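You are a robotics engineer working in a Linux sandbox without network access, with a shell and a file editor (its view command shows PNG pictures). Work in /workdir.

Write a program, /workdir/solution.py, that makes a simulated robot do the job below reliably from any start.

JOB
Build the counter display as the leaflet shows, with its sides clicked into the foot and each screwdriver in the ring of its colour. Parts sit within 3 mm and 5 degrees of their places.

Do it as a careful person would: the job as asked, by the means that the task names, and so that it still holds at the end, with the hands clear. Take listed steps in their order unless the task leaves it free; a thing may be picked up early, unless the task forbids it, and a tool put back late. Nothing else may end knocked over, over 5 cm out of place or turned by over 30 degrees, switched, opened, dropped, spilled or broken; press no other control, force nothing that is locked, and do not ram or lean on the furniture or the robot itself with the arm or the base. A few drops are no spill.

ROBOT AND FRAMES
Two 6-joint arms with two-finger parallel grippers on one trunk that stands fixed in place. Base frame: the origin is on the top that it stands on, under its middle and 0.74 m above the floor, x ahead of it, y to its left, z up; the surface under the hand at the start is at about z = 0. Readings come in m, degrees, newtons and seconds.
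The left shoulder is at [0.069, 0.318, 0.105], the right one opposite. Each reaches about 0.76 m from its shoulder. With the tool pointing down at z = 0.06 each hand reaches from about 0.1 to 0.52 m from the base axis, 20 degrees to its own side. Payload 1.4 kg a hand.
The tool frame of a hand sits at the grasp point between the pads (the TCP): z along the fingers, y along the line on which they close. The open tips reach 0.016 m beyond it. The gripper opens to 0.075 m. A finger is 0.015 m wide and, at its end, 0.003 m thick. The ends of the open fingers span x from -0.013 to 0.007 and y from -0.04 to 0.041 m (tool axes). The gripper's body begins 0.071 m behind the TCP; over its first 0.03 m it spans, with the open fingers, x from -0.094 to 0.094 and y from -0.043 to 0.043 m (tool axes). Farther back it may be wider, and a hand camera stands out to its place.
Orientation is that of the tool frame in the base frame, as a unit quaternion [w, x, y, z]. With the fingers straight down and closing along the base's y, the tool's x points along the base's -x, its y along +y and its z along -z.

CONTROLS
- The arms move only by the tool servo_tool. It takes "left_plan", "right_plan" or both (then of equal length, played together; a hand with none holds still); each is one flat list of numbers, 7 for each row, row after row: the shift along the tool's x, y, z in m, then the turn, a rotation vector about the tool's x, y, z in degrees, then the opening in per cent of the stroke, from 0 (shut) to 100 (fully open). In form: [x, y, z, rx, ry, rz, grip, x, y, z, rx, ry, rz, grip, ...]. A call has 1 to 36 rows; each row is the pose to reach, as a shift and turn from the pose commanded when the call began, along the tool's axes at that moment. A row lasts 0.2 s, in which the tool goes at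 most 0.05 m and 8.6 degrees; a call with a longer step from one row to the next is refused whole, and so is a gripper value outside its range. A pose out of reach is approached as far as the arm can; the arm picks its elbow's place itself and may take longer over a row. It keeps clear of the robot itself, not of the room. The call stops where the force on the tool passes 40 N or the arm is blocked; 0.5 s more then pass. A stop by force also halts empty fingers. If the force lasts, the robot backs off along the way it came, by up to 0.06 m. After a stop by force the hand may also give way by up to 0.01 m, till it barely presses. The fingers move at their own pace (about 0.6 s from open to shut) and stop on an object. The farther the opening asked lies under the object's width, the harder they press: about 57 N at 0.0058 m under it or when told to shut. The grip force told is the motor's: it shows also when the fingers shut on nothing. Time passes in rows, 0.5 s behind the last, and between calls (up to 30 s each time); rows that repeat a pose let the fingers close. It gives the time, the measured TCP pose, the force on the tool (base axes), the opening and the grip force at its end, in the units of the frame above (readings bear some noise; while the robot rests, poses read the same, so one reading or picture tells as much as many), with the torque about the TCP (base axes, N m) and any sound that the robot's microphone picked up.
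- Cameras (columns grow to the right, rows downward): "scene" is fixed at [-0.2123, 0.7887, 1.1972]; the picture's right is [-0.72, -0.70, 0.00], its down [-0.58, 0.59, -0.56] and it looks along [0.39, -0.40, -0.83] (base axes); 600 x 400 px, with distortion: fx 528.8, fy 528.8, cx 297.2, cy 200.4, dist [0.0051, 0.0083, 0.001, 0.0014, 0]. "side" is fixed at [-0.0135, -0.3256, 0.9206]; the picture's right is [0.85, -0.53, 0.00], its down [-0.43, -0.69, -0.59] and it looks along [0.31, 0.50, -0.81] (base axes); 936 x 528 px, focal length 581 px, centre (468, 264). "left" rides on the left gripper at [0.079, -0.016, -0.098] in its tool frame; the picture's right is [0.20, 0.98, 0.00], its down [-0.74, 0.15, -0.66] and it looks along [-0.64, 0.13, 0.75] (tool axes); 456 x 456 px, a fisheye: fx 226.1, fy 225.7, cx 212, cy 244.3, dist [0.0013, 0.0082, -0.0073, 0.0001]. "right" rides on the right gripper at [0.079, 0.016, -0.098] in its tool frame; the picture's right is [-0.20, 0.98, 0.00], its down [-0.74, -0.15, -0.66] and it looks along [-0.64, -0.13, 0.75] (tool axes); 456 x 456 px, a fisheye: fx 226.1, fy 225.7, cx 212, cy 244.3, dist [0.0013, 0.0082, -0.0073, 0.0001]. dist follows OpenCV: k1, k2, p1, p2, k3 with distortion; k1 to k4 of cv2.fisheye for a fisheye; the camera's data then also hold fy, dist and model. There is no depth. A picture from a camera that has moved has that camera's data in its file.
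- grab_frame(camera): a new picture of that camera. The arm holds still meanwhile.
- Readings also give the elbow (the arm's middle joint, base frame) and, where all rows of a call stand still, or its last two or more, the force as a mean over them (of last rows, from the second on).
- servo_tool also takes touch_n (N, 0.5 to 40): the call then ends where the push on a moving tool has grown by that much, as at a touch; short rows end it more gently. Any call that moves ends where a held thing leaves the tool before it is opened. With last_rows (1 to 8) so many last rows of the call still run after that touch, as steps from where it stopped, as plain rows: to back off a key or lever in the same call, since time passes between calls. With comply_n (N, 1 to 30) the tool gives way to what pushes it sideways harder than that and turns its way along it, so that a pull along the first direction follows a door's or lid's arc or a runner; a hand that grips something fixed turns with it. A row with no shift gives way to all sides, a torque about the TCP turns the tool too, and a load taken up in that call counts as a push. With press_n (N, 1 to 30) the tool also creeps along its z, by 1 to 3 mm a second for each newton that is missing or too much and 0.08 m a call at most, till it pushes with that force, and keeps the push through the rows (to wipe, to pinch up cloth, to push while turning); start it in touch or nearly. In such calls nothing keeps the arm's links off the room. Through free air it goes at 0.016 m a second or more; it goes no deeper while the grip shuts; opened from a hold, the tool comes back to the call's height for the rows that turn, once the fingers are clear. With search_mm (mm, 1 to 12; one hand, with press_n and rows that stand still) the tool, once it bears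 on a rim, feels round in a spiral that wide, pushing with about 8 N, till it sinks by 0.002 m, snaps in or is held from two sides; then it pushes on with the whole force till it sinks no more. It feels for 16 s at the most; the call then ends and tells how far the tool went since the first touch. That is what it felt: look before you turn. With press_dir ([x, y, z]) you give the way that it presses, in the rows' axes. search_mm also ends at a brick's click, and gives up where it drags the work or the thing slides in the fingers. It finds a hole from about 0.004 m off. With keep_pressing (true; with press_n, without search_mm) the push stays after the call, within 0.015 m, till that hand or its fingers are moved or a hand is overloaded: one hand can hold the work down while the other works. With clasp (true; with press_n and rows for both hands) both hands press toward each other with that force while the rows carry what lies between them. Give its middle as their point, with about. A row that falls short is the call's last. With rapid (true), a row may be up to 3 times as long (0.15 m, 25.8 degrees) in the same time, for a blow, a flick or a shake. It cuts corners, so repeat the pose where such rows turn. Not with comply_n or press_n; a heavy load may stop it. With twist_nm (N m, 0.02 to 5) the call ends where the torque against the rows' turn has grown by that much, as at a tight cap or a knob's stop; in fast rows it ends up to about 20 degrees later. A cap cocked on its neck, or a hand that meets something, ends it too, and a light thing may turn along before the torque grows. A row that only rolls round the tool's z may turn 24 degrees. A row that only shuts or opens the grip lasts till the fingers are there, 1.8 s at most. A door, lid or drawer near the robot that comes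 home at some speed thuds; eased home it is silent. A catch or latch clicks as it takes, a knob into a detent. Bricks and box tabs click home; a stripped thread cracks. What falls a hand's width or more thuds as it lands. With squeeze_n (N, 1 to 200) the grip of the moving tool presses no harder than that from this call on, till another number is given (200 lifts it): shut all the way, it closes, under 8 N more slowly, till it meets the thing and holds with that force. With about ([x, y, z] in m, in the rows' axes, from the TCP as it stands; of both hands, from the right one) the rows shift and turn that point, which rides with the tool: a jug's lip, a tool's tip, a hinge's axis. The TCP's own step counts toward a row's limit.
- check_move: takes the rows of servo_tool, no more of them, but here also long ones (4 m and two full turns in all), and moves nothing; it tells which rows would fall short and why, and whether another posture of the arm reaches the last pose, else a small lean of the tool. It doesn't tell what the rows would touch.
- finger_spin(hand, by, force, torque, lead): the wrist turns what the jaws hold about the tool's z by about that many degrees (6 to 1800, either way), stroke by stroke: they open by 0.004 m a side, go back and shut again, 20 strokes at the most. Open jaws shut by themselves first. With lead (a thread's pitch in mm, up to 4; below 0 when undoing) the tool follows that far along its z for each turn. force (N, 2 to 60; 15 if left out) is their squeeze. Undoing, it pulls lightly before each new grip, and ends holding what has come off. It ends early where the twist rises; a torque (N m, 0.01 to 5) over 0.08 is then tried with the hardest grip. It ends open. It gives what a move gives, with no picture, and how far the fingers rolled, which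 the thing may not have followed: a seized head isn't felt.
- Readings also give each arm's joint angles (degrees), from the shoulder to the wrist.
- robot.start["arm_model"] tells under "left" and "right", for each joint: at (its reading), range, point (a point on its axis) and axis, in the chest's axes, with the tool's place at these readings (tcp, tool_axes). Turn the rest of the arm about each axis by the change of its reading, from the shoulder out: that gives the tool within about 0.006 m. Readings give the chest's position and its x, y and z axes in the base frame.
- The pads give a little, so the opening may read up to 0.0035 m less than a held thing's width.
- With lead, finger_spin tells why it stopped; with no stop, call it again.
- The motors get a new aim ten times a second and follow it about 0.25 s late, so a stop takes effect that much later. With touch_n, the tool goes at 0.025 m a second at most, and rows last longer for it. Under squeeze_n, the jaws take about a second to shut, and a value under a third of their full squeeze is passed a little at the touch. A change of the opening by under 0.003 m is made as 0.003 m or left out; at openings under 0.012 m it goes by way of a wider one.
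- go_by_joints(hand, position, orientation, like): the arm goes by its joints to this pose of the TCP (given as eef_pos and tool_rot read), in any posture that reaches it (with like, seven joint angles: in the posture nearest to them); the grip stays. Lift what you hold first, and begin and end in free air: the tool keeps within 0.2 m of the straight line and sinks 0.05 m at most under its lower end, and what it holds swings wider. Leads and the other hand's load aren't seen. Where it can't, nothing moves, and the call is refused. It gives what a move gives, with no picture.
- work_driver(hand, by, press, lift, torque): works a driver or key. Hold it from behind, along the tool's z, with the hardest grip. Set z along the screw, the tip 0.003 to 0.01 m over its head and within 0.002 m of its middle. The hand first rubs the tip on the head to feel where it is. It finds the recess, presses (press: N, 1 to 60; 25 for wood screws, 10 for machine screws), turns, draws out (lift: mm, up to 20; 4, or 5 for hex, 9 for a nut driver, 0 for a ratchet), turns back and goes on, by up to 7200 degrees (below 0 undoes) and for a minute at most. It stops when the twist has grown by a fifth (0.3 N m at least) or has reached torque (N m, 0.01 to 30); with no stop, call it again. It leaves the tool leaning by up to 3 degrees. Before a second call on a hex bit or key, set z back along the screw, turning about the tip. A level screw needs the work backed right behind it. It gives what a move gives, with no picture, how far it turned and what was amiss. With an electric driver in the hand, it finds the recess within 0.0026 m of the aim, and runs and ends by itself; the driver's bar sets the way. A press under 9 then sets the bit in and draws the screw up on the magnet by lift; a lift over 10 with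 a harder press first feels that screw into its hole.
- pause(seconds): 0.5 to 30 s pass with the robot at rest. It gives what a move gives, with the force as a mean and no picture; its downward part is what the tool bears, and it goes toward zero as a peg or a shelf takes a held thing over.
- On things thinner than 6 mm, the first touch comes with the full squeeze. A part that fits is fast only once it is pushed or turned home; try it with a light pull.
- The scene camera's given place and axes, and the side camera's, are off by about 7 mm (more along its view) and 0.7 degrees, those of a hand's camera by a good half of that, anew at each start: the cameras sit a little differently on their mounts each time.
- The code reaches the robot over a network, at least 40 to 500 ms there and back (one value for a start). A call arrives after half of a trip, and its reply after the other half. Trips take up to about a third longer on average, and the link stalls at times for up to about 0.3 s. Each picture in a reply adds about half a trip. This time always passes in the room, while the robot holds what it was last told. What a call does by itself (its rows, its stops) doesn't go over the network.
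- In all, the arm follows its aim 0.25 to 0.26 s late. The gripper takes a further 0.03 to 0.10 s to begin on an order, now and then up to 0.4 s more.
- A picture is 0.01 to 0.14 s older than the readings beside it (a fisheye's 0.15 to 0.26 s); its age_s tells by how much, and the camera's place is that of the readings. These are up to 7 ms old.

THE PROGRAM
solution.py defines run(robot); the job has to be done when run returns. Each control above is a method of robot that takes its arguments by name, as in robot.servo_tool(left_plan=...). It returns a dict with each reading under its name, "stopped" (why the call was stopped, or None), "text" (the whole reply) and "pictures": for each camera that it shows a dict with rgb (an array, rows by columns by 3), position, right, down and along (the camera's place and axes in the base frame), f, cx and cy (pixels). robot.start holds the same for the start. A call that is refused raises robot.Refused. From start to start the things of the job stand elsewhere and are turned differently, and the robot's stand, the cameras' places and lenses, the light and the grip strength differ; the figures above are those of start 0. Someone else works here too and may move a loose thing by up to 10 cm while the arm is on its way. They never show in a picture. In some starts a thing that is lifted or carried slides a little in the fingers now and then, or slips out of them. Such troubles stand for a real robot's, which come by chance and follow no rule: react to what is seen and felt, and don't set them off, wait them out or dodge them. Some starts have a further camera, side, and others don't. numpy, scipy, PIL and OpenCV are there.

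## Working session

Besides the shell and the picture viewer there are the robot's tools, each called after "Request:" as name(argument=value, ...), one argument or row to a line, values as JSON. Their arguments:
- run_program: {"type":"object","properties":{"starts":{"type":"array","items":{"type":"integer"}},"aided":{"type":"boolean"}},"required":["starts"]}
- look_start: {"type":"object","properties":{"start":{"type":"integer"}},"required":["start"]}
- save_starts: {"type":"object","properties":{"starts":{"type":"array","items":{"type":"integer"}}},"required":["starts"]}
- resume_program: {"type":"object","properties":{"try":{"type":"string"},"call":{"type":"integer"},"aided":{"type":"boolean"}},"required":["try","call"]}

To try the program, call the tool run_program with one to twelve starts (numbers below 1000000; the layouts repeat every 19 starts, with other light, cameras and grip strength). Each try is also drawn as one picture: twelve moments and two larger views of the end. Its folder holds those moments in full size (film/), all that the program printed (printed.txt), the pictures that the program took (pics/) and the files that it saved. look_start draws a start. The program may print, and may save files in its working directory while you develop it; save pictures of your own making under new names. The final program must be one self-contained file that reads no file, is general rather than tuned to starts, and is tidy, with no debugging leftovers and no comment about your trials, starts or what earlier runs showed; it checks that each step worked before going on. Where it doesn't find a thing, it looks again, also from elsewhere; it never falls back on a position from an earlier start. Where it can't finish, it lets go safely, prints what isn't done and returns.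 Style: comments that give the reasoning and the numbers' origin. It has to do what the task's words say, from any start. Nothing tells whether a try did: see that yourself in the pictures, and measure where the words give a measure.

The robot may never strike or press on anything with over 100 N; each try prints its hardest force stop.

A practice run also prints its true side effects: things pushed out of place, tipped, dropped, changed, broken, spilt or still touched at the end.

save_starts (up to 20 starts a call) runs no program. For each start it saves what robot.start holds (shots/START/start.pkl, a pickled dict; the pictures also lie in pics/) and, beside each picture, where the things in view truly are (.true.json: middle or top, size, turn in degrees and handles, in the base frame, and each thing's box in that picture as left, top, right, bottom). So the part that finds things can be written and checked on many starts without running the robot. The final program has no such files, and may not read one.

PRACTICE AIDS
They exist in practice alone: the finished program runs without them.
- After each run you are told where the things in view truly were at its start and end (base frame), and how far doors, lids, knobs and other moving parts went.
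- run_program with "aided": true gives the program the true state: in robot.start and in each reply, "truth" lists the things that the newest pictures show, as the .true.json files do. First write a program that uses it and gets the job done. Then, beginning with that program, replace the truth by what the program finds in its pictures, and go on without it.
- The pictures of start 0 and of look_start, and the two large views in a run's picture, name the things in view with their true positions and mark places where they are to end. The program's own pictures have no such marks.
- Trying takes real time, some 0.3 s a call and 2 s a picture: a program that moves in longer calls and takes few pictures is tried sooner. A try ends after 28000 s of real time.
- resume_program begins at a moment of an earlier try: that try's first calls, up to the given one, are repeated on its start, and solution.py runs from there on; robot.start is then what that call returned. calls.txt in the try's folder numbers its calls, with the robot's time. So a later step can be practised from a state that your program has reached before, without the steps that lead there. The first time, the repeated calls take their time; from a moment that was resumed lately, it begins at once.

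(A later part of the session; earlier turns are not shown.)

```bash
cd /workdir; cat src/d_planner.py src/e_robot.py
```

```text
# ---------------------------------------------------------------------------------------------
# Keeping clear of the room
# ---------------------------------------------------------------------------------------------

FAR = 0.03            # clearances beyond this don't matter
TRAVEL_GAP = 0.02     # the arm trails its aim and cuts corners by a centimetre or so
JOINT_REACH = np.array([0.35, 0.4, 0.35, 0.25, 0.17, 0.1]) * np.pi / 180   # m that the hand sweeps per degree
# Turret, upper arm and forearm as boxes (middle, half size). The robot keeps the hand's flanks farther
# from them than their size needs; check_move refuses about where these two spheres would touch.
OWN_LINKS = np.array([[(5, 0, -35), (45, 42, 70)], [(0, 0, 130), (35, 40, 150)], [(90, 0, 50), (110, 30, 40)]]) * MM
FLANKS = np.array([(-20, -87, -60, 18), (-20, 87, -60, 18)]) * MM


def fixtures(world):
    """Boxes round the trunk, and over the neighbouring work, which is not looked at: its parts are
    under 65 mm high and its leaflets stand in line with ours."""
    room = Shape()
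    room.box((-400, -55, 0), (50, 55, 900))
    room.box((700, -1500, 0), (900, 1500, 900))
    for y in (-300, 300):
        room.box((24, y - 100, 0), (96, y + 100, 8))
        room.box((25, y - 35, 0), (95, y + 35, 140))
    for near, far, height in ((world.breadth[0] / MM - 45, -1500, 65), (world.breadth[1] / MM + 130, 1500, 40)):
        room.box((130, near, 0), (700, far, height))
        room.box((540, near, 0), (700, far, 280))
    return gather([(np.eye(4), room.boxes, 0)])


class Space:
    """The free room for one arm with the given opening. `load` is a thing and its pose in the hand.
    The other arm counts as it stands or at `other_joints`, and `berth` wider."""

    def __init__(self, world, arm, width, load=None, ignore=(), others=True, other_joints=None, berth=0.0):
        self.world, self.arm = world, arm
        self.spheres = arm_spheres(width)
        camera = arm.camera.pose @ shift(z=-0.012)
        self.spheres[-1] = np.vstack([self.spheres[-1], [*camera[:3, 3], 0.022]])
        if load:
            skin = carry(load[1], load[0].shape.skin())   # it may have turned in the pads by 3 degrees
            self.spheres[-1] = np.vstack([self.spheres[-1], np.c_[skin, 0.05 * np.linalg.norm(skin, axis=1)]])
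        boxes = [fixtures(world), *(gather([(t.place(), t.shape.boxes, 0)]) for t in world.known()
                                    if not t.rides(arm) and t not in ignore)]
        for other in world.arms.values():
            if other is not arm:   # the robot keeps a hand about 65 mm from the other arm's base axis
                boxes.append((other.base[None], np.array([[0.068, 0.068, 0.105]])))
            if other is not arm and others:
                joints = other.read_joints if other_joints is None else other_joints
                lens = other.tool(joints) @ other.camera.pose @ shift(z=-0.012)
                poses, half = join(other.boxes(joints), (lens[None], np.full((1, 3), 0.025)))
                boxes.append((poses, half + berth))
        self.poses, self.half = join(*boxes)
        self.local = inverse(self.poses)
        self.bounds = (np.abs(self.poses[:, :3, :3]) @ self.half[..., None])[..., 0] + FAR

    def clearance(self, joints, low=False):
        """The least distance to anything for each posture of a stack. A low hand may skim the table."""
        links = self.arm.links(joints)
        points = np.concatenate([carry(pose, spheres[:, :3]) for pose, spheres in zip(links[1:], self.spheres)], 1)
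        radii = np.concatenate(self.spheres)[:, 3]
        out = np.minimum((points[..., 2] - radii).min(1) * (20 if low else 1), FAR)
        hand = np.vstack([self.spheres[-1], FLANKS])
        for link, (middle, half) in zip(links, OWN_LINKS):
            own = box_distance(carry(inverse(link) @ links[-1], hand[:, :3]) - middle, half) - hand[:, 3]
            out = np.minimum(out, own.min(1))
        return np.minimum(out, self.distance(points, radii))

    def distance(self, points, radii):
        """The least distance to the room's boxes for each set of spheres in a stack."""
        out = np.full(len(points), FAR)
        least, most = (points - radii[:, None]).min(1), (points + radii[:, None]).max(1)
        middles = self.poses[:, None, :3, 3]
        near = ((least < middles + self.bounds[:, None]) & (most > middles - self.bounds[:, None])).all(-1)
        for k in np.flatnonzero(near.any(1)):
            distance = box_distance(carry(self.local[k], points[near[k]]), self.half[k]) - radii
            out[near[k]] = np.minimum(out[near[k]], distance.min(1))
        return out

    def rate(self, *stages, need=0.003):
        """How safely the hand can take true poses: up to 1, and under 0 where it can't. Each stage
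        is a stack, and the worst stage counts."""
        out = np.ones(len(stages[0]))
        for tools in stages:
            for part in np.array_split(np.flatnonzero(out > 0), len(out) // 400 + 1):
                if len(part):
                    joints, room = self.arm.solve(tools[part])
                    out[part] = np.minimum(out[part], (room - 2) / 10)
                    joints, part = joints[out[part] > 0], part[out[part] > 0]
                if len(part):
                    out[part] = np.minimum(out[part], (self.clearance(joints, low=True) - need) / 0.008)
        return out

    def route(self, start, goal):
        """Postures from start to goal with free straight joint moves between them. Two trees of
        such moves grow from the ends till they meet; then the way is pulled taut."""
        ends, rng = np.array([start, goal]), self.world.rng
        gaps, room, gain = self.clearance(ends), min(self.arm.room(ends).min() - 1, 3), 0.12

        def length(steps):
            return np.linalg.norm(steps * JOINT_REACH, axis=-1)

        def advance(a, b):
            """The postures from a toward b, as far as they are free, and whether that is all the way.
            Near its ends, a way only has to gain room step by step."""
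            line = np.linspace(a, b, int(length(b - a) / 0.012) + 2)[1:]
            wanted = np.minimum((gaps - 0.002 + gain * length(line[:, None] - ends)).min(1), TRAVEL_GAP)
            free = np.logical_and.accumulate((self.clearance(line) > wanted) & (self.arm.room(line) > room))
            return line[free], free[-1]

        def grow(tree, target):
            """Each tree holds its postures, and for each the way to it from the root."""
            nodes, ways = tree
            near = length(np.array(nodes) - target).argmin()
            line, reached = advance(nodes[near], target)
            for node in line[::-1][::5][::-1]:
                nodes.append(node)
                ways.append([*ways[near], node])
            return reached

        trees = [([end], [[end]]) for end in ends]
        for k in range(4000):
            gain = 0.12 if k < 1000 else 0.04
            own, other = trees[k % 2], trees[1 - k % 2]
            if k:
                about = own[0][rng.integers(len(own[0]))] if rng.uniform() < 0.5 else start + rng.uniform() * (goal - start)
                grow(own, about + rng.normal(size=6) * rng.choice([0.3, 1, 1.6]) * [20, 20, 20, 25, 25, 35])
            if grow(other, own[0][-1]):
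                way = trees[0][1][-1] + trees[1][1][-1][-2::-1]
                break
        else:
            raise Trouble(f"no free way for the {self.arm.name} arm")
        for _ in range(100 * (len(way) > 2)):
            i, j = np.sort(rng.choice(len(way) - 1, 2, replace=False)) if len(way) > 2 else (0, 0)
            a, b = (way[n] + rng.choice([out, rng.uniform()]) * (way[n + 1] - way[n]) for n, out in ((i, 0), (j, 1)))
            shorter = [*way[:i + 1], a, b, *way[j + 1:]]
            shorter = [shorter[0], *(q for p, q in zip(shorter, shorter[1:]) if length(q - p) > 1e-9)]
            # Each corner costs a stop, which is worth about 50 mm of way.
            if (length(np.diff(shorter, axis=0)) + 0.05).sum() < (length(np.diff(way, axis=0)) + 0.05).sum() and advance(a, b)[1]:
                way = shorter
        return way
# ---------------------------------------------------------------------------------------------
# Moving and looking
# ---------------------------------------------------------------------------------------------

STROKE = 0.075
# Degrees that each joint gives per N m, measured by pressing: its motor's spring and its flex.
GIVE = np.array([0.72, 0.77, 0.87, 6.0, 6.3, 6.3])
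PARK = {"left": np.array([70.0, -35, 105, 55, 0, 0]), "right": np.array([-45.0, -35, 105, 55, 0, 0])}
TABLE = (np.array([0.0, -0.65]), np.array([0.62, 0.9]))   # the part of the table that the arms reach
SURE = 1.35   # a mark from World.find that only the thing itself gets
# Postures that keep the hand over 0.24 m high. The second set is for what the first did not show.
SWEEPS = [{"left": [(10, -25, 95, 75, 0, 0), (-25, -15, 85, 80, -20, -45), (-60, -30, 100, 80, 15, 10),
                    (25, -5, 75, 80, 25, 50), (50, -40, 103, 82, -5, -10), (80, -30, 100, 80, -20, 20)],
           "right": [(5, -35, 100, 82, 0, 0), (35, -15, 85, 80, 20, 45), (65, -5, 75, 80, -20, -20)]},
          {"left": [(100, -10, 80, 80, 0, 60), (35, 5, 65, 80, 0, -60), (-10, -45, 104, 82, 0, 0),
                    (-45, 5, 65, 80, 0, 60), (-70, -10, 80, 80, 0, -60)],
           "right": [(-20, -10, 80, 80, 0, -50), (25, -40, 103, 82, 0, 0), (50, 10, 60, 80, 0, 60)]}]


class Worker:
    def __init__(self, robot):
        self.robot, self.world = robot, World(robot.start)
        self.things, self.arms = self.world.things, self.world.arms
        self.grips = dict.fromkeys(HANDS, 100.0)
        self.sounds = ""
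        for hand in HANDS:
            self.world.fit_fingers(self.world.picture(hand, robot.start["pictures"][hand]))
        self.blank, self.orders = self.world.save(), itertools.cycle((1, -1))

    def play(self, arm, reads, grip=None, **options):
        """Sends poses, given as they would be read in free air. arm.aim is that pose for the
        present command."""
        if grip is not None:
            self.grips[arm.name] = float(np.clip(100 * grip / STROKE, 0, 100))
        for k in range(0, len(reads), 26):   # so few rows never turn by half a turn
            steps = to_step(inverse(arm.aim) @ np.array(reads[k:k + 26]))
            rows = np.c_[steps[:, :3], np.degrees(steps[:, 3:]), np.full(len(steps), self.grips[arm.name])]
            try:
                reply = self.robot.servo_tool(**{arm.name + "_plan": rows.ravel().tolist()}, **options)
            except self.robot.Refused as refusal:
                raise Trouble(f"a move was refused: {refusal}") from None
            self.sounds += str(reply.get("heard", ""))
            for each in self.arms.values():
                each.note(reply)
            if reply["stopped"]:
                arm.aim = arm.read
                raise Trouble(f"the {arm.name} arm was stopped: {reply['stopped']}")
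            arm.aim = reads[k + len(steps) - 1]

    def glide(self, arm, reads, slack, onward=False):
        """A move through free air. It teaches how far the arm comes to rest off its command, and
        counts as held up where that changes by more than the slack and what friction explains. That
        grows with the way and the reach, unless the move only goes onward with the last one."""
        far, turned = gap(np.array([arm.aim, *reads[:-1]]), np.array(reads))
        way = np.maximum(far, 0.003 * turned).sum()
        self.play(arm, reads)
        short, reach = gap(arm.aim, arm.read)[0], np.linalg.norm((arm.read - arm.base)[:2, 3])
        if short > slack + (0 if onward else min(0.6 * reach * way, 0.02)):
            self.play(arm, self.line(arm, arm.read_joints))   # takes the push off
            arm.aim = arm.read
            raise HeldUp(f"the {arm.name} arm was held up {short / MM:.0f} mm from its aim")
        # Each rest scatters by about 0.8 mm, so a short move is believed only by half.
        arm.aim = between(arm.aim, arm.read, min(1.0, 0.5 + way / 0.04))

    def line(self, arm, joints, pace=0.012):
        """Readings on the straight way to a posture. The last is repeated, as the arm follows late."""
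        goal = link_poses(arm.base, joints)[-1]
        far, turned = gap(arm.aim, goal)
        count = int(max(far, turned * 0.003) / pace) + 1
        return [*between(arm.aim, goal, np.arange(1, count + 1) / count), goal, goal]

    def posture(self, arm, tool):
        joints, room = arm.solve(tool)
        if room < -1 or not np.allclose(arm.tool(joints), tool, atol=0.003):
            raise Trouble(f"out of the {arm.name} arm's reach")
        return joints

    def move(self, arm, tool, tolerance=0.003, pace=0.012):
        """Goes straight to a true pose, then works off what friction left over."""
        for k in range(4):
            self.glide(arm, self.line(arm, self.posture(arm, tool), pace), max(2 * tolerance, 0.009), onward=k > 0)
            far, turned = gap(arm.place(), tool)
            if max(far, turned * 0.002) < tolerance:
                break

    def exert(self, arm, tool, wrench, pace):
        """Holds a true pose and exerts a force and a torque (about the base's origin). The joints
        are springs, so each is aimed beyond its place by its own share of the load; a plain aim
        along the force would tip the wrist."""
        joints = self.posture(arm, tool)
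        self.play(arm, self.line(arm, joints + GIVE * (wrench @ joint_axes(*arm.truth(joints))), pace))

    def bear(self, arm, tool, force=0.0, pace=0.004):
        """Holds a true pose and bears down with a force."""
        down = np.array([0, 0, -force])
        self.exert(arm, tool, np.r_[down, np.cross(tool[:3, 3], down)], pace)

    def held(self, arm):
        return next((thing for thing in self.world.known() if thing.parent is arm), None)

    def space(self, arm, **options):
        thing = self.held(arm)
        return Space(self.world, arm, arm.width, thing and (thing, thing.pose), **options)

    def travel(self, arm, joints):
        """Goes to a posture by a free way."""
        way, reads = self.space(arm).route(arm.read_joints, joints), self.line(arm, arm.read_joints)[:-3]
        for a, b in zip(way, way[1:]):
            poses = link_poses(arm.base, np.linspace(a, b, 20))[-1]
            far, turned = gap(poses[:-1], poses[1:])
            count = int(19 * max(far.max() / 0.036, turned.max() / 6.5) * np.pi / 2) + 1
            shares = (1 - np.cos(np.pi * np.arange(1, count + 1) / count)) / 2   # eases in and out
            reads += list(link_poses(arm.base, a + np.outer(shares, b - a))[-1])
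        self.glide(arm, reads + reads[-1:] * 2, 0.01)

    def grip(self, arm, width):
        self.play(arm, [arm.aim] * 2, width)

    def snap(self, name):
        return self.world.picture(name, self.robot.grab_frame(camera=name)["pictures"][name])

    def look(self, name, picture=None, ignore=()):
        """Fits a new picture. Gives the sights by thing; those that it doesn't bear out change nothing."""
        world, picture = self.world, picture or self.snap(name)
        things, doubted, aimed = [thing for thing in world.known() if thing.root() not in ignore], {}, False
        for thing in things:
            if thing.parent in self.arms.values():
                thing.loosen(spread(0.3, 0.3), inverse(thing.pose))
        while True:
            standing = [s.thing for s in world.sights(picture, things) if not s.thing.rides(picture.camera.parent)]
            if standing and (aimed or world.blur(picture, standing) > 4):
                world.aim(picture, standing)
            sights, cover = world.fit(picture, lambda: world.sights(picture, things), (10, 7, 5, 3, 2, 2))
            weak = [sight for sight in sights if sight.support < 0.45]
            if not weak:
                world.commit(cover)
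                break
            world.trial = np.zeros(len(world.trial))
            if not aimed and len(weak) > 0.5 * len(sights):
                aimed = True
                continue
            doubted.update({sight.thing: sight for sight in weak})
            things = [thing for thing in things if thing not in doubted]
        return picture, {**doubted, **{sight.thing: sight for sight in sights}}

    def rise(self, arm):
        """Straight up from the start, till the hand is above everything. That high, the wrist only
        reaches with the fingers tilted outward."""
        tool, yaw = arm.place(), turn(2, arm.read_joints[0])
        goal = shift(*tool[:2, 3], 0.29) @ yaw @ turn(1, -36) @ inverse(shift(*tool[:3, 3]) @ yaw) @ tool
        self.move(arm, goal, 0.02, pace=0.02)

    def discover(self, name, picture, marks):
        """Fits a picture to what is surely found, and looks in it for all else. The parts lie round
        the foot. Gives how many sure parts the picture contradicts."""
        world, foot, contradicted = self.world, self.things["foot"], 0
        sights = self.look(name, picture, [thing for thing in marks if marks[thing] <= SURE])[1]
        before = world.save()   # a false find would bend the arm's errors its way, so the unsure are only tried
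        sights = {**self.look(name, picture)[1], **sights}
        world.restore(before)
        for thing in marks:
            if thing in sights and sights[thing].support < 0.3 and sights[thing].worth.sum() > 20:
                contradicted += marks[thing] > SURE and thing.name != "leaflet"
                marks[thing] = 0
            if marks[thing] > SURE or not (picture.fisheye or thing.name in ("foot", "rest")):
                continue   # the fixed cameras are too far away for any but these two
            if thing.name == "rest":
                world.fill_rest()
            if thing is foot:
                marks[thing] = world.find(picture, thing, *TABLE, marks[thing])
            elif foot.pose is not None:
                middle = foot.place()[:2, 3]
                marks[thing] = world.find(picture, thing, np.maximum(TABLE[0], middle - 0.5),
                                          np.minimum(TABLE[1], middle + 0.5), marks[thing])
        return contradicted

    def forget(self):
        """Goes back to what was known at the start, with new readings."""
        self.world.restore(self.blank)
        for arm in self.arms.values():
            self.play(arm, [arm.aim])
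            arm.aim = arm.read

    def survey(self):
        """Finds all parts. The sweeps, with the wrists turned this way and that, also show the arms'
        errors. Each new survey runs the other way round, so as not to repeat a mistake."""
        marks, contradicted = {thing: 0 for thing in self.things.values() if thing.name not in IN_REST}, 0
        for hand, arm in self.arms.items():
            if arm.place()[2, 3] < 0.2:
                self.rise(arm)
            self.travel(arm, PARK[hand])
        self.forget()
        order = next(self.orders)
        for name in self.world.cameras:
            if name not in HANDS:
                self.discover(name, self.snap(name), marks)
        for sweeps in SWEEPS:
            for hand in HANDS[::order]:
                for joints in sweeps[hand][::order]:
                    self.travel(self.arms[hand], np.array(joints, float))
                    picture = self.snap(hand)
                    self.world.fit_fingers(picture)
                    contradicted += self.discover(hand, picture, marks)
                self.travel(self.arms[hand], PARK[hand])
            if contradicted > 2:   # one part may have been moved and one mistaken; more point to a wrong fit of an arm
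                raise Trouble("the cameras disagree")
            if min(marks.values()) > SURE - 0.15:   # less may be a part's mere end at a picture's rim
                break
        missing = [thing.name for thing in marks if thing.pose is None and thing.name != "leaflet"]
        if missing:
            raise Trouble("not found: " + ", ".join(missing))
        across = [thing.place()[1, 3] for thing in self.world.known() if thing.name not in RINGS]
        self.world.breadth = (min(across), max(across))
```

```bash
cd /workdir; grep -v "^  look\|bear\|     in hand\|checkpoint\|seen\|found" runs/060_start141/log.txt | cut -c1-150 | head -150; ls runs/060_start141 | grep -v look | head -50
```

```text
 FOOT MOVED
   foot [267. 372.   0.] 9 [3.8 3.2 0.1 0.  0.  0.4]
   rest [305. 103.  -0.] 8 [3.6 3.2 0.1 0.  0.  0.4]
   leaflet [525. 331.   0.] -5 [4.3 3.7 2.1 0.4 0.4 0.8]
   sign [315.  33.   4.] 98 [3.2 3.6 0.2 0.1 0.2 0.4]
   first [255. 166.  25.] 8 [3.5 3.2 0.2 0.1 0.1 0.4]
   second [265.  97.  25.] 8 [3.5 3.2 0.2 0.1 0.1 0.4]
   three [461. 359.   0.] 6 [3.8 3.6 0.1 0.  0.  0.4]
   two [ 92. 490.  -0.] 24 [4.4 3.2 0.1 0.  0.  0.4]
   yellow [388. 558.  13.] 5 [0.2 3.4 4.5 0.4 0.2 1.1]
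   blue [376. 710.  13.] 4 [0.3 3.5 5.2 0.6 0.3 1.5]
   red [389. 626.  12.] 8 [0.2 3.5 4.8 0.4 0.2 1.3]
   orange [236. 692.  12.] -85 [0.3 5.2 3.5 0.7 0.5 1.6]
   green [226. 564.  12.] -99 [0.2 4.5 3.4 0.5 0.4 1.4]
   left [ 0.04  0.17  0.05  5.47  0.64 -1.87  0.    0.08  0.13  0.23  0.16  0.63] [21.62  5.42 -2.01 -0.07 -0.56  0.13]
   right [ 0.16  0.32 -0.8  -3.12  1.08  0.26  0.    0.11  0.07  0.33  0.7   0.62] [-18.11   1.47   2.23  -0.2   -0.39   0.01]
 OUTLOOK 0.53
INSTALL first side t 107.8 call 34
 PICK first side left at [ 3.  0. 88.] z [ 0.5   0.   -0.87] x [-0.87  0.   -0.5 ]
   clamp w 0.0083 [ 0.2  0.  -0.2  0.  -0.1  0. ]
   call 67 None snap F [-1.3, 0.3, 14.3] w 0.0083
     confirm [0.2 0.8 0.6] rot [ 0.3 -0.3  0.3]
 DONE first side [-0.  0.  0.] rot [-0.  0. -0.]
INSTALL second side t 202.4 call 72
 PICK second side left at [ 3.  0. 88.] z [ 0.5   0.   -0.87] x [-0.87  0.   -0.5 ]
   clamp w 0.0083 [ 0.1  0.  -0.9  0.  -0.2  0. ]
   call 104 None snap F [0.3, -0.4, 14.8] w 0.0083
     confirm [-0.1  0.3  0.5] rot [ 0.3  0.1 -0.1]
 DONE second side [-0.  0.  0.] rot [-0.  0.  0.]
INSTALL three-hole rail t 295.4 call 109
 PICK three-hole rail left at [ 0. 75. 20.] z [-0.    0.5  -0.87] x [-0.    0.87  0.5 ]
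   clamp w 0.0396 [-0.1  0.  -1.  -0.  -0.  -0. ]
     confirm [-0.1 -0.3  0.5 -0.  -0.3  1.4] rot [ 0.2  0.6 -0. ]
 DONE three-hole rail [0. 0. 0. 0. 0. 0.] rot [-0. -0.  0.]
INSTALL two-hole rail t 388.7 call 149
 PICK two-hole rail left at [  0. -15.  23.] z [-0.   -0.09 -1.  ] x [-0.   -1.    0.09]
   clamp w 0.0393 [ 0.2  0.  -1.  -0.  -0.1  0. ]
     confirm [-0.4 -0.3  0.3 -0.2 -0.3  0.1] rot [-0.  -0.4 -0.1]
 DONE two-hole rail [-0.  0.  0. -0.  0.  0.] rot [-0.  0. -0.]
INSTALL sign t 476.1 call 186
 PICK sign left at [  0. -10.  78.] z [ 0.   -0.34 -0.94] x [-0.    0.94 -0.34]
   clamp w 0.0043 [ 0.3  0.  -0.9 -0.  -0.2  0. ]
 MEET [-40. -20. 126. -21.  36.  99.] at [  0. -90.  58.] z [0. 1. 0.] x [ 0.  0. -1.]
   clamp w 0.0043 [ 0.2  0.  -0.3  0.   0.2 -0. ]
     confirm [ 0.4  0.3 -0.6  0.5  0.3 -0.3] rot [ 0.1 -0.2 -0. ]
 DONE sign [-0.   0.3  0.  -0.   0.3  0. ] rot [0. 0. 0.]
INSTALL yellow driver t 648.1 call 257
 PICK yellow driver left at [ 6.  0. 54.] z [-0.98  0.    0.17] x [0.17 0.   0.98]
   clamp w 0.0281 [ 1.1  0.  -0.6  0.   0.   0. ]
 LAY yellow driver [0.1  0.56 0.01]
 PICK yellow driver left at [ 7.  0. 59.] z [-0.84  0.   -0.54] x [ 0.54 -0.   -0.84]
   clamp w 0.0281 [-0.1  0.  -0.1  0.   0.  -0. ]
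     confirm [ 0.4  0.4 -1.9] rot [0.4 0.1 1.7]
 DONE yellow driver [ 0.4  0.4 -1.9] rot [0.4 0.1 1.7]
INSTALL blue driver t 796.7 call 316
 PICK blue driver left at [ 7.  0. 58.] z [-0.94  0.   -0.34] x [-0.34  0.    0.94]
   clamp w 0.0277 [ 0.3  0.  -1.   0.  -0.1  0. ]
 LAY blue driver [0.11 0.65 0.01]
 PICK blue driver left at [ 7.  0. 59.] z [-0.84  0.   -0.54] x [ 0.54 -0.   -0.84]
   clamp w 0.0281 [ 0.1  0.  -1.1 -0.  -0.1 -0. ]
     confirm [ 1.1 -0.9 -2.1] rot [0.1 0.2 3.5]
 DONE blue driver [ 1.1 -0.9 -2.1] rot [0.1 0.2 3.5]
INSTALL red driver t 942.4 call 374
 PICK red driver left at [ 7.  0. 58.] z [-0.94  0.   -0.34] x [-0.34  0.    0.94]
   clamp w 0.0277 [-0.1  0.  -0.1  0.  -0.1  0. ]
 LAY red driver [0.42 0.66 0.01]
 PICK red driver left at [ 7.  0. 59.] z [-0.89  0.   -0.45] x [ 0.45 -0.   -0.89]
   clamp w 0.0281 [ 0.6  0.  -1.   0.   0.1 -0. ]
     confirm [-1.1  1.6 -1.9] rot [ 0.1 -0.2 -0.7]
 DONE red driver [-1.1  1.6 -1.9] rot [ 0.1 -0.2 -0.7]
INSTALL orange driver t 1095.5 call 436
 PICK orange driver left at [ 6.  0. 30.] z [-0.98  0.    0.17] x [-0.17 -0.   -0.98]
   clamp w 0.0277 [ 0.3  0.  -0.5  0.  -0.2 -0. ]
     refit orange driver
 LAY orange driver [0.25 0.11 0.04]
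 PICK orange driver right at [11.  3. 33.] z [-0.96 -0.22 -0.17] x [ 0.17  0.04 -0.98]
   clamp w 0.0264 [ 0.   0.  -1.   0.  -0.2 -0. ]
     confirm [-1.8 -0.1  0.5] rot [ -0.7  -0.2 -12. ]
 DONE orange driver [-1.8 -0.1  0.5] rot [ -0.7  -0.2 -12. ]
INSTALL green driver t 1312.1 call 535
 PICK green driver left at [ 6.  0. 32.] z [-0.98  0.   -0.17] x [ 0.17 -0.   -0.98]
   clamp w 0.0277 [ 0.6  0.  -0.3  0.   0.3 -0. ]
 LAY green driver [0.43 0.63 0.01]
 PICK green driver left at [ 7.  0. 34.] z [-0.94  0.   -0.34] x [-0.34  0.    0.94]
   clamp w 0.0274 [ 0.4  0.  -0.7  0.   0.1  0. ]
 LAY green driver [0.26 0.12 0.04]
     refit green driver
 PICK green driver right at [ 6.  0. 32.] z [-0.98  0.   -0.17] x [ 0.17 -0.   -0.98]
   clamp w 0.0277 [ 0.2  0.  -1.   0.   0.1  0. ]
 LAY green driver [0.25 0.13 0.04]
 PICK green driver left at [ 7.  0. 35.] z [-0.89  0.   -0.45] x [ 0.45 -0.   -0.89]
   clamp w 0.0277 [ 0.3  0.  -0.2 -0.   0.1 -0. ]
 LAY green driver [0.14 0.39 0.01]
INSTALL green driver t 1597.3 call 642
 PICK green driver left at [ 7.  0. 35.] z [-0.84  0.   -0.54] x [ 0.54 -0.   -0.84]
   clamp w 0.0277 [ 0.2  0.  -0.8  0.  -0.3  0. ]
 LAY green driver [0.45 0.56 0.01]
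 PICK green driver left at [ 6.  0. 32.] z [-0.98  0.   -0.17] x [-0.17  0.    0.98]
   clamp w 0.0274 [-0.3  0.  -1.8  0.  -0.   0. ]
 LAY green driver [0.25 0.14 0.04]
 PICK green driver right at [ 7.  0. 34.] z [-0.94  0.   -0.34] x [-0.34  0.    0.94]
   clamp w 0.0274 [ 0.9  0.  -0.5  0.   0.1  0. ]
     refit green driver
 LAY green driver [0.26 0.14 0.04]
 PICK green driver right at [ 6.  0. 32.] z [-0.98  0.   -0.17] x [ 0.17 -0.   -0.98]
   clamp w 0.0277 [ 0.4  0.   0.8  0.   0.  -0. ]
 LAY green driver [0.29 0.1  0.04]
INSTALL green driver t 1807.3 call 735
 PICK green driver right at [ 7.  0. 35.] z [-0.84  0.   -0.54] x [ 0.54 -0.   -0.84]
   clamp w 0.0277 [-1.   0.  -0.6 -0.   0.   0. ]
 LAY green driver [0.34 0.13 0.04]
 PICK green driver left at [ 6.  0. 30.] z [-0.98  0.    0.17] x [0.17 0.   0.98]
   clamp w 0.0274 [-0.   0.  -1.3  0.   0.2  0. ]
 LAY green driver [0.25 0.13 0.04]
 PICK green driver right at [ 6.  0. 32.] z [-0.98  0.   -0.17] x [-0.17  0.    0.98]
   clamp w 0.0277 [ 0.6  0.  -0.8  0.   0.1  0. ]
 LAY green driver [0.3  0.08 0.04]
 PICK green driver right at [ 7.  0. 35.] z [-0.89  0.   -0.45] x [ 0.45 -0.   -0.89]
   clamp w 0.0277 [ 0.3  0.  -0.7  0.  -0.  -0. ]
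 LAY green driver [0.29 0.1  0.04]
INSTALL green driver t 2013.0 call 829
 PICK green driver left at [ 6.  0. 30.] z [-0.98  0.    0.17] x [0.17 0.   0.98]
   clamp w 0.0277 [ 0.6  0.   1.1  0.  -0.   0. ]
 LAY green driver [0.18 0.56 0.01]
 PICK green driver left at [ 7.  0. 34.] z [-0.94  0.   -0.34] x [ 0.34 -0.   -0.94]
   clamp w 0.0277 [-0.3  0.  -0.2  0.  -0.2 -0. ]
 LAY green driver [0.19 0.56 0.01]
 PICK green driver left at [ 7.  0. 34.] z [-0.94  0.   -0.34] x [-0.34  0.    0.94]
   clamp w 0.0274 [ 0.1  0.  -0.9  0.  -0.   0. ]
 LAY green driver [0.18 0.55 0.01]
 PICK green driver left at [ 7.  0. 35.] z [-0.84  0.   -0.54] x [ 0.54 -0.   -0.84]
   clamp w 0.0277 [ 0.3  0.  -0.4  0.  -0.   0. ]
 LAY green driver [0.25 0.16 0.04]
INSTALL green driver t 2274.8 call 923
 PICK green driver right at [ 7.  0. 35.] z [-0.84  0.   -0.54] x [-0.54  0.    0.84]
install: the green driver is not where it was
INSTALL green driver t 2323.5 call 939
 SEARCH green driver
INSTALL green driver t 2496.5 call 989
 SEARCH green driver
INSTALL green driver t 2657.7 call 1037
 SEARCH green driver
Not done: green driver
blue.ck
blue_above.ck
blue_in.ck
calls.txt
film
film.png
first.ck
first_above.ck
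first_in.ck
foot.ck
front.ck
glide.txt
log.txt
orange.ck
orange_above.ck
orange_in.ck
pics
printed.txt
red.ck
red_above.ck
red_in.ck
second.ck
second_above.ck
second_in.ck
sign.ck
sign_above.ck
sign_in.ck
solution.py
start.pkl
three.ck
three_above.ck
three_in.ck
two.ck
two_above.ck
two_in.ck
yellow.ck
yellow_above.ck
yellow_in.ck
```

```bash
cd /workdir; grep -v "^  look\|bear\|     in hand\|checkpoint\|seen\|found" runs/060_start144/log.txt | cut -c1-150 | head -100; cat dev/debug.py; cat dev/lib.py
```

```text
 FOOT MOVED
   foot [318. -48.  -0.] 18 [3.7 3.6 0.1 0.  0.  0.4]
   rest [ 364. -316.    0.] -2 [3.7 3.7 0.1 0.  0.  0.3]
   leaflet [528. -34.   1.] -1 [3.4 4.1 1.7 0.2 0.3 0.4]
   sign [ 361. -386.    5.] 88 [3.7 3.8 0.3 0.2 0.2 0.3]
   first [ 326. -244.   25.] -2 [3.6 3.6 0.2 0.1 0.1 0.3]
   second [ 323. -314.   25.] -2 [3.7 3.6 0.3 0.1 0.2 0.3]
   three [470.  -8.  -0.] 1 [3.7 3.9 0.1 0.  0.  0.4]
   two [152. -36.   0.] -168 [3.7 3.4 0.1 0.  0.  0.3]
   yellow [371. 165.  13.] 1 [0.2 3.7 4.1 0.3 0.1 1.1]
   blue [462. 314.  12.] -9 [0.2 3.8 4.7 0.4 0.2 1.1]
   red [405. 226.  12.] 4 [0.2 3.8 4.2 0.4 0.2 1. ]
   orange [244. 262.  13.] -119 [0.3 4.3 3.7 0.5 0.5 1.6]
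   green [152. 159.  13.] -105 [0.2 4.  3.5 0.4 0.3 1.3]
   left [-0.13  0.03  0.12 -1.76 -1.29 -1.55  0.    0.06  0.13  0.47  0.45  0.59] [-5.81  0.06  2.34  0.06 -0.78  0.07]
   right [-0.3  -0.64 -0.38 -4.63 -0.21 -1.84  0.    0.09  0.02  0.2   0.59  0.62] [-21.37   3.56   2.    -0.02   0.01  -0.01]
 OUTLOOK 1.0
INSTALL first side t 101.7 call 34
 PICK first side right at [ 3.  0. 88.] z [ 0.5   0.   -0.87] x [-0.87  0.   -0.5 ]
   clamp w 0.0085 [ 0.4  0.  -0.9  0.   0.1  0. ]
   call 66 None snap F [0.1, 3.2, 16.5] w 0.0085
     confirm [-0.1  0.2  0.7] rot [-0.  -0.3 -0.1]
 DONE first side [ 0. -0.  0.] rot [-0.  0. -0.]
INSTALL second side t 181.9 call 71
 PICK second side right at [ 3.  0. 88.] z [ 0.5   0.   -0.87] x [-0.87  0.   -0.5 ]
   clamp w 0.0085 [ 0.5  0.  -0.5  0.  -0.1  0. ]
   call 104 None snap F [-0.3, 0.6, 16.4] w 0.0085
     confirm [ 0.1 -0.2  0.9] rot [-0.1 -0.2 -0.2]
 DONE second side [-0. -0.  0.] rot [ 0. -0. -0.]
INSTALL three-hole rail t 258.6 call 109
 PICK three-hole rail left at [ 0. 15. 20.] z [ 0.   -0.5  -0.87] x [-0.    0.87 -0.5 ]
   clamp w 0.0394 [-0.9  0.  -1.4 -0.  -0.2 -0. ]
     confirm [-0.3  0.8  1.  -0.5  0.8  0.9] rot [-0.  -0.1  0. ]
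 DONE three-hole rail [ 0.  0. -0.  0.  0. -0.] rot [0. 0. 0.]
INSTALL two-hole rail t 329.6 call 148
 PICK two-hole rail right at [  0. -30.  23.] z [-0.    0.09 -1.  ] x [-0.    1.    0.09]
install: no hand can take the two-hole rail where it is
INSTALL two-hole rail t 361.2 call 159
install: no hand can take the two-hole rail where it is
INSTALL two-hole rail t 368.6 call 161
install: no hand can take the two-hole rail where it is
INSTALL two-hole rail t 374.9 call 163
install: no hand can take the two-hole rail where it is
INSTALL two-hole rail t 381.7 call 165
install: no hand can take the two-hole rail where it is
INSTALL two-hole rail t 388.9 call 167
install: no hand can take the two-hole rail where it is
INSTALL two-hole rail t 395.6 call 169
install: no hand can take the two-hole rail where it is
INSTALL two-hole rail t 403.9 call 171
install: no hand can take the two-hole rail where it is
Not done: two-hole rail, sign, yellow driver, blue driver, red driver, orange driver, green driver


# ---- development only ----
import pickle, time, sys
np.set_printoptions(precision=2, suppress=True, linewidth=200)
import builtins
def print(*a, **k):
    t = ' '.join(map(str, a))
    with open('log.txt', 'a') as f: f.write(t + '\n')
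    if not t.startswith((' ', 'checkpoint', 'INSTALL')): builtins.print(f'[{COUNT[0]}]', t[:170])
def mmdeg(T): return to_step(T) * [1e3, 1e3, 1e3, 57.3, 57.3, 57.3]
def draw(picture, sights, scale=2, gamma=.8):
    im = (255 * (picture.data['rgb'] / 255.) ** gamma).astype('uint8')[..., ::-1]
    im = cv2.resize(im, None, fx=scale, fy=scale, interpolation=cv2.INTER_CUBIC)
    eye = picture.camera.place()
    for s in sights:
        px, _ = s.project(eye)
        ok = (np.abs(((s.found - px) * s.normals).sum(1)) < 1.2) & (s.clear > .2)
        for p, o in zip(px, ok):
            q = ((p + .5) * scale - 1).round().astype(int)
            if 0 <= q[0] < im.shape[1] - 1 and 0 <= q[1] < im.shape[0] - 1: im[q[1]:q[1] + 2, q[0]:q[0] + 2] = (0, 255, 0) if o else (0, 0, 255)
    return im
def short(n): return n.replace('-hole rail', '').replace(' driver', '').replace(' side', '')
_look, _snap, _play = Worker.look, Worker.snap, Worker.play
COUNT = [0, 0]
def snap(self, name):
    COUNT[1] += 1
    return _snap(self, name)
def look(self, name, picture=None, ignore=()):
    picture = picture or self.snap(name)
    before = picture.camera.place(); saved = self.world.save()
    out = _look(self, name, picture, ignore)
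    COUNT[0] += 1
    print(f'  look {COUNT[0]} {name} c{COUNT[1]} t{LAST[0]["time"]:.0f}', mmdeg(inverse(before) @ picture.camera.place()).round(1),
          ' '.join(f'{short(t.name)}:{s.support:.2f}/{s.worth.sum():.0f}' for t, s in out[1].items()), flush=True)
    if SAVE:
        cv2.imwrite(f'look{COUNT[0]:03d}.jpg', draw(picture, out[1].values()), [cv2.IMWRITE_JPEG_QUALITY, 88])
        plain = ([{k: (('node', self.world.nodes.index(v)) if isinstance(v, Node) else v) for k, v in d.items() if k not in ('world', 'shape', 'tried')} for d in saved[0]], saved[1].astype('float32'))
        pickle.dump((name, picture.data, plain), open(f'look{COUNT[0]:03d}.pkl', 'wb'))
    return out
LAST = [{'time': 0}]
class Spy:
    def __init__(s, robot): s.robot, s.start, s.Refused = robot, robot.start, robot.Refused
    def grab_frame(s, **k): return s.robot.grab_frame(**k)
    def servo_tool(s, **k):
        COUNT[1] += 1
        r = LAST[0] = s.robot.servo_tool(**k); h = list(k)[0][:-5]
        if r['stopped'] or r.get('heard'): print('   call', COUNT[1], r['stopped'], r.get('heard'), 'F', r[h + '_force'], 'w', r[h + '_width'])
        return r
_init = Worker.__init__
def init(self, robot):
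    if hasattr(robot, 'Refused'): pickle.dump(dict(robot.start), open('start.pkl', 'wb'))
    _init(self, Spy(robot) if hasattr(robot, 'Refused') else robot)
Worker.__init__ = init
def force(arm): return np.array(LAST[0][arm.name + '_force'])
_find = World.find
def find(self, picture, thing, low, high, mark=0):
    out = _find(self, picture, thing, low, high, mark)
    if out > mark: print('     found', short(thing.name), round(out, 2), (thing.place()[:3, 3] * 1e3).round())
    return out
World.find = find
Worker.look, Worker.snap = look, snap
SAVE = True
def show(self):
    for t in self.things.values():
        if t.pose is None: print('  ', t.name, 'MISSING'); continue
        p = t.place(); J = adjoint(inverse(p)) @ t.slope(); sd = np.sqrt(np.diag(J @ self.world.cover @ J.T)) * [1e3, 1e3, 1e3, 57, 57, 57]
        print('  ', short(t.name), (p[:3, 3] * 1e3).round(0), round(float(heading(-p[:3, 2] if t.name in DRIVERS else p[:3, 0]))), sd.round(1))
    for a in self.arms.values(): print('  ', a.name, np.degrees(a.errors[:12]), a.errors[12:] * [1e3, 1e3, 1e3, 57, 57, 57])
def checkpoint(self, name):
    saved = self.world.save()
    plain = ([{k: (('node', self.world.nodes.index(v)) if isinstance(v, Node) else v) for k, v in d.items() if k not in ('world', 'shape', 'tried')} for d in saved[0]], saved[1])
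    pickle.dump((plain, self.grips, self.world.breadth), open(name + '.ck', 'wb')); print('checkpoint', name, 'call', COUNT[1], 'time', LAST[0]['time'])
def revive(world, plain):
    world.restore(([{k: (world.nodes[v[1]] if isinstance(v, tuple) and v[0] == 'node' else v) for k, v in d.items()} for d in plain[0]], plain[1].astype(float)))
def resume(cls, robot, run, name):
    import glob
    d = sorted(glob.glob(f'/workdir/runs/{run}*'), key=len)[0]
    class R: pass
    r = R(); r.start = pickle.load(open(f'{d}/start.pkl', 'rb'))
    self = cls(r); self.robot = Spy(robot); pickle.dump(r.start, open('start.pkl', 'wb'))
    plain, self.grips, self.world.breadth = pickle.load(open(f'{d}/{name}.ck', 'rb')); revive(self.world, plain)
    return self
def wrapm(cls, name, before=None, after=None):
    old = getattr(cls, name)
    def new(self, *a, **k):
        if before: before(self, *a)
        out = old(self, *a, **k)
        if after: after(self, out, *a)
        return out
    new.__name__ = name; setattr(cls, name, new)
def holdtext(h): return f'at {(h[:3,3]*1e3).round(0)} z {h[:3,2]} x {h[:3,0]}'
wrapm(Planner, 'pick', None, lambda s, o: print(' PICK', s.thing.name, o[0].name, holdtext(o[1])))
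wrapm(Planner, 'meeting', None, lambda s, o, *a: print(' MEET', o[0].round(), holdtext(o[1])))
wrapm(Handler, 'lay_down', lambda s, t, sp, h: print(' LAY', t.name, sp[:3, 3]))
wrapm(Handler, 'search', lambda s, t: print(' SEARCH', t.name))
def _cl(s, o, arm, t, hold, holds): s.hold0 = hold; print('   clamp w', arm.width, mmdeg(t.pose @ hold).round(1))
wrapm(Handler, 'clamp', None, _cl)
wrapm(Handler, 'inspect', None, lambda s, o, arm, *a: print('     in hand w', arm.width, mmdeg(s.held(arm).pose @ getattr(s, 'hold0', inverse(s.held(arm).pose))).round(1)))
wrapm(World, 'refit', None, lambda s, o, S, *a: o and print('     refit', S[0].thing.name))
SEAT = [None]
def seattext(): return str((SEAT[0].offsets() * 1e3).ravel().round(1)) + ' rot ' + str(mmdeg(inverse(SEAT[0].goal) @ inverse(SEAT[0].base.place()) @ SEAT[0].part.place())[3:].round(1))
wrapm(Builder, 'insert', lambda s, seat: SEAT.__setitem__(0, seat))
def _in(s, seat): SEAT[0] = seat; print('INSTALL', seat.part.name, 't', LAST[0]['time'], 'call', COUNT[1])
def _done(s, o, seat): print(' DONE', seat.part.name, seattext()); checkpoint(s, short(seat.part.name))
wrapm(Builder, 'install', _in, _done)
wrapm(Worker, 'bear', None, lambda s, o, arm, tool, *f: SEAT[0] and SEAT[0].part.pose is not None and print('     bear', f, seattext(), 'F', force(arm)))
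wrapm(Builder, 'face_front', None, lambda s, o: (show(s), checkpoint(s, 'front')))
wrapm(Builder, 'post', None, lambda s, o, seat: checkpoint(s, short(seat.part.name) + '_above'))
wrapm(Builder, 'sight_in', None, lambda s, o, seat: print('     seen', seattext()))
wrapm(Builder, 'confirm', None, lambda s, o, seat, *a: print('     confirm', seattext()))
wrapm(Builder, 'press', lambda s, *a: print(' PRESS', a[1]))
wrapm(Builder, 'review', lambda s: print(' REVIEW'))
wrapm(Builder, 'release', lambda s, seat: checkpoint(s, short(seat.part.name) + '_in'))
wrapm(World, 'find_near', None, lambda s, o, p, t, *a: o and t.name == 'foot' and print(' FOOT MOVED'))
wrapm(Builder, 'slide', lambda s, way: print(' SLIDE', [(*(p[:2,3]*1e3).round().tolist(), round(heading(p[:3,0]))) for p in way[[0,3,-4,-1]]]), lambda s, o, way: print(' SLID', s.things['foot'].place()[:2,3]*1e3, heading(s.things['foot'].place()[:3,0])))
wrapm(Handler, 'examine', None, lambda s, o, arms, t, *a: t.name == 'foot' and print('     foot', t.place()[:2,3]*1e3, heading(t.place()[:3,0]).round(1), 'w', arms[0].width))
wrapm(Builder, 'drag', None, lambda s, o, arm, pose, hold: print('     drag', mmdeg(inverse(pose) @ arm.place() @ inverse(hold)).round(1), round(s.friction, 1), force(arm)))
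wrapm(Builder, 'outlook', None, lambda s, o, *a: print(' OUTLOOK', round(o, 2)))
wrapm(Builder, 'set_foot', None, lambda s, o: checkpoint(s, 'foot'))

_glide = Worker.glide
def glide(self, arm, reads, slack, onward=False):
    far, turned = gap(np.array([arm.aim, *reads[:-1]]), np.array(reads)); way = np.maximum(far, 0.003 * turned).sum()
    q0, aim0, rec = arm.read_joints, arm.aim, []
    def spy(a, r, *b, **k):
        _play(self, a, r, *b, **k); rec.append((arm.read, arm.read_joints, force(arm)))
    self.play = spy
    try: _glide(self, arm, reads, slack, onward)
    finally:
        del self.play
        if rec:
            with open('glide.txt', 'a') as f:
                f.write(' '.join(f'{v:.2f}' for v in [COUNT[1], arm.name == 'right', way * 1e3, slack * 1e3, len(rec) - 1, *((rec[0][0] - reads[-1])[:3, 3] * 1e3), *q0, *solve_joints(arm.base, aim0)[0], *solve_joints(arm.base, reads[-1])[0], *rec[0][1], *rec[0][2]]) + '\n')
Worker.glide = glide
import time,glob,pickle,json,sys,os
src=''.join(open(f).read()+'\n\n' for f in sorted(glob.glob('/workdir/src/*.py')))
open('/tmp/sol_all.py','w').write(src)
exec(compile(src,'/tmp/sol_all.py','exec'))
np.set_printoptions(precision=2,suppress=True,linewidth=170)
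def start(s): return pickle.load(open(f'/workdir/shots/{s}/start.pkl','rb'))
def truth(s):
    out=[]
    for k in (s,(s+19)%38):
        for f in sorted(glob.glob(f'/workdir/shots/{k}/pics/*.true.json')):
            if k!=s and False: continue
            for t in json.load(open(f))['things']:
                if not any(o['name']==t['name'] and np.abs(np.subtract(o['centre'],t['centre'])).max()<.02 for o in out): out.append(t)
        break
    return out
def true_poses(tr):
    P={};sides=[]
    for t in tr:
        n=t['name'];c=np.array(t['centre']);y=t['yaw']
        if n=='display foot': P['foot']=shift(c[0],c[1],0)@turn(2,y+90)
        elif n.endswith('rail'): P[n]=shift(c[0],c[1],c[2]-.007)@turn(2,y+90)
        elif n=='slotted panel rest': P['rest']=shift(c[0],c[1],0)@turn(2,y+90)
        elif n=='display sign': P['sign']=shift(c[0],c[1],c[2]-.055)@turn(2,y+90)
        elif n=='stepped display side': sides.append(shift(c[0],c[1],c[2]-.076)@turn(2,y+90))
        elif n.endswith('screwdriver') and n.split()[0]+' driver' in DRIVERS and t['size'][2] in (.096,.2):
            st='stubby' in n
            # tip heading = yaw-90
            P[n.split()[0]+' driver']=shift(c[0],c[1],.0125)@turn(2,y-90)@turn(1,-90)@shift(z=-.008 if st else 0)
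    sides.sort(key=lambda p:-p[1,3])
    for n,p in zip(('first side','second side'),sides): P[n]=p
    return P
def draw(picture,sights,scale=2,gamma=.8):
    im=(255*(picture.data['rgb']/255.)**gamma).astype('uint8')[...,::-1]
    im=cv2.resize(im,None,fx=scale,fy=scale,interpolation=cv2.INTER_CUBIC)
    eye=picture.camera.place()
    for s in sights:
        px,_=s.project(eye)
        ok=np.ones(len(px),bool)
        if hasattr(s,'found'): ok=(np.abs(((s.found-px)*s.normals).sum(1))<1.2)&(s.clear>.2)
        for p,o in zip(px,ok):
            q=((p+.5)*scale-.5).round().astype(int)
            if 0<=q[0]<im.shape[1] and 0<=q[1]<im.shape[0]: im[q[1],q[0]]=(0,255,0) if o else (0,0,255); 
            if scale>=2 and 0<=q[0]<im.shape[1]-1 and 0<=q[1]<im.shape[0]-1: im[q[1]:q[1]+2,q[0]:q[0]+2]=im[q[1],q[0]]
    return im
def tile(ims,cols,out):
    h=max(i.shape[0] for i in ims);w=max(i.shape[1] for i in ims)
    o=[np.pad(i,((0,h-i.shape[0]),(0,w-i.shape[1]),(0,0))) for i in ims]
    while len(o)%cols:o.append(o[0]*0)
    cv2.imwrite(out,np.vstack([np.hstack(o[i:i+cols]) for i in range(0,len(o),cols)]))
def truth(s):
    out=[]
    for k in (s%19,s%19+19):
        for f in sorted(glob.glob(f'/workdir/shots/{k}/pics/*.true.json')):
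            for t in json.load(open(f))['things']:
                if not any(o['name']==t['name'] and np.abs(np.subtract(o['centre'],t['centre'])).max()<.03 for o in out): out.append(t)
    return out
def revive(world, plain):
    world.restore(([{k: (world.nodes[v[1]] if isinstance(v, tuple) and v[0] == 'node' else v) for k, v in d.items()} for d in plain[0]], plain[1].astype(float)))
def mmdeg(T): return to_step(T) * [1e3, 1e3, 1e3, 57.3, 57.3, 57.3]
class Fake:
    def __init__(s,st): s.start=st
def rundir(run): return sorted(glob.glob('/workdir/runs/'+run+'*'),key=len)[0]
def load_look(run,k,w=None):
    d=rundir(run);s0=int(d.split('start')[1].split('_')[0])%38
    w=w or Builder(Fake(pickle.load(open(d+'/start.pkl','rb')) if os.path.exists(d+'/start.pkl') else start(s0)))
    name,data,plain=pickle.load(open(f'{d}/look{k:03d}.pkl','rb'));revive(w.world,plain)
    pic=Picture(w.world.cameras[name],data);pic.balance(pic.camera.place())
    return w,name,pic
def _follow(self, read):
    self.read = read; self.read_joints = solve_joints(self.base, read)[0]; self.aim = read
Arm.follow = _follow
def load_ck(run,name):
    d=rundir(run);w=Builder(Fake(pickle.load(open(d+'/start.pkl','rb'))))
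    plain,w.grips,w.world.breadth=pickle.load(open(f'{d}/{name}.ck','rb'));revive(w.world,plain)
    return w
```

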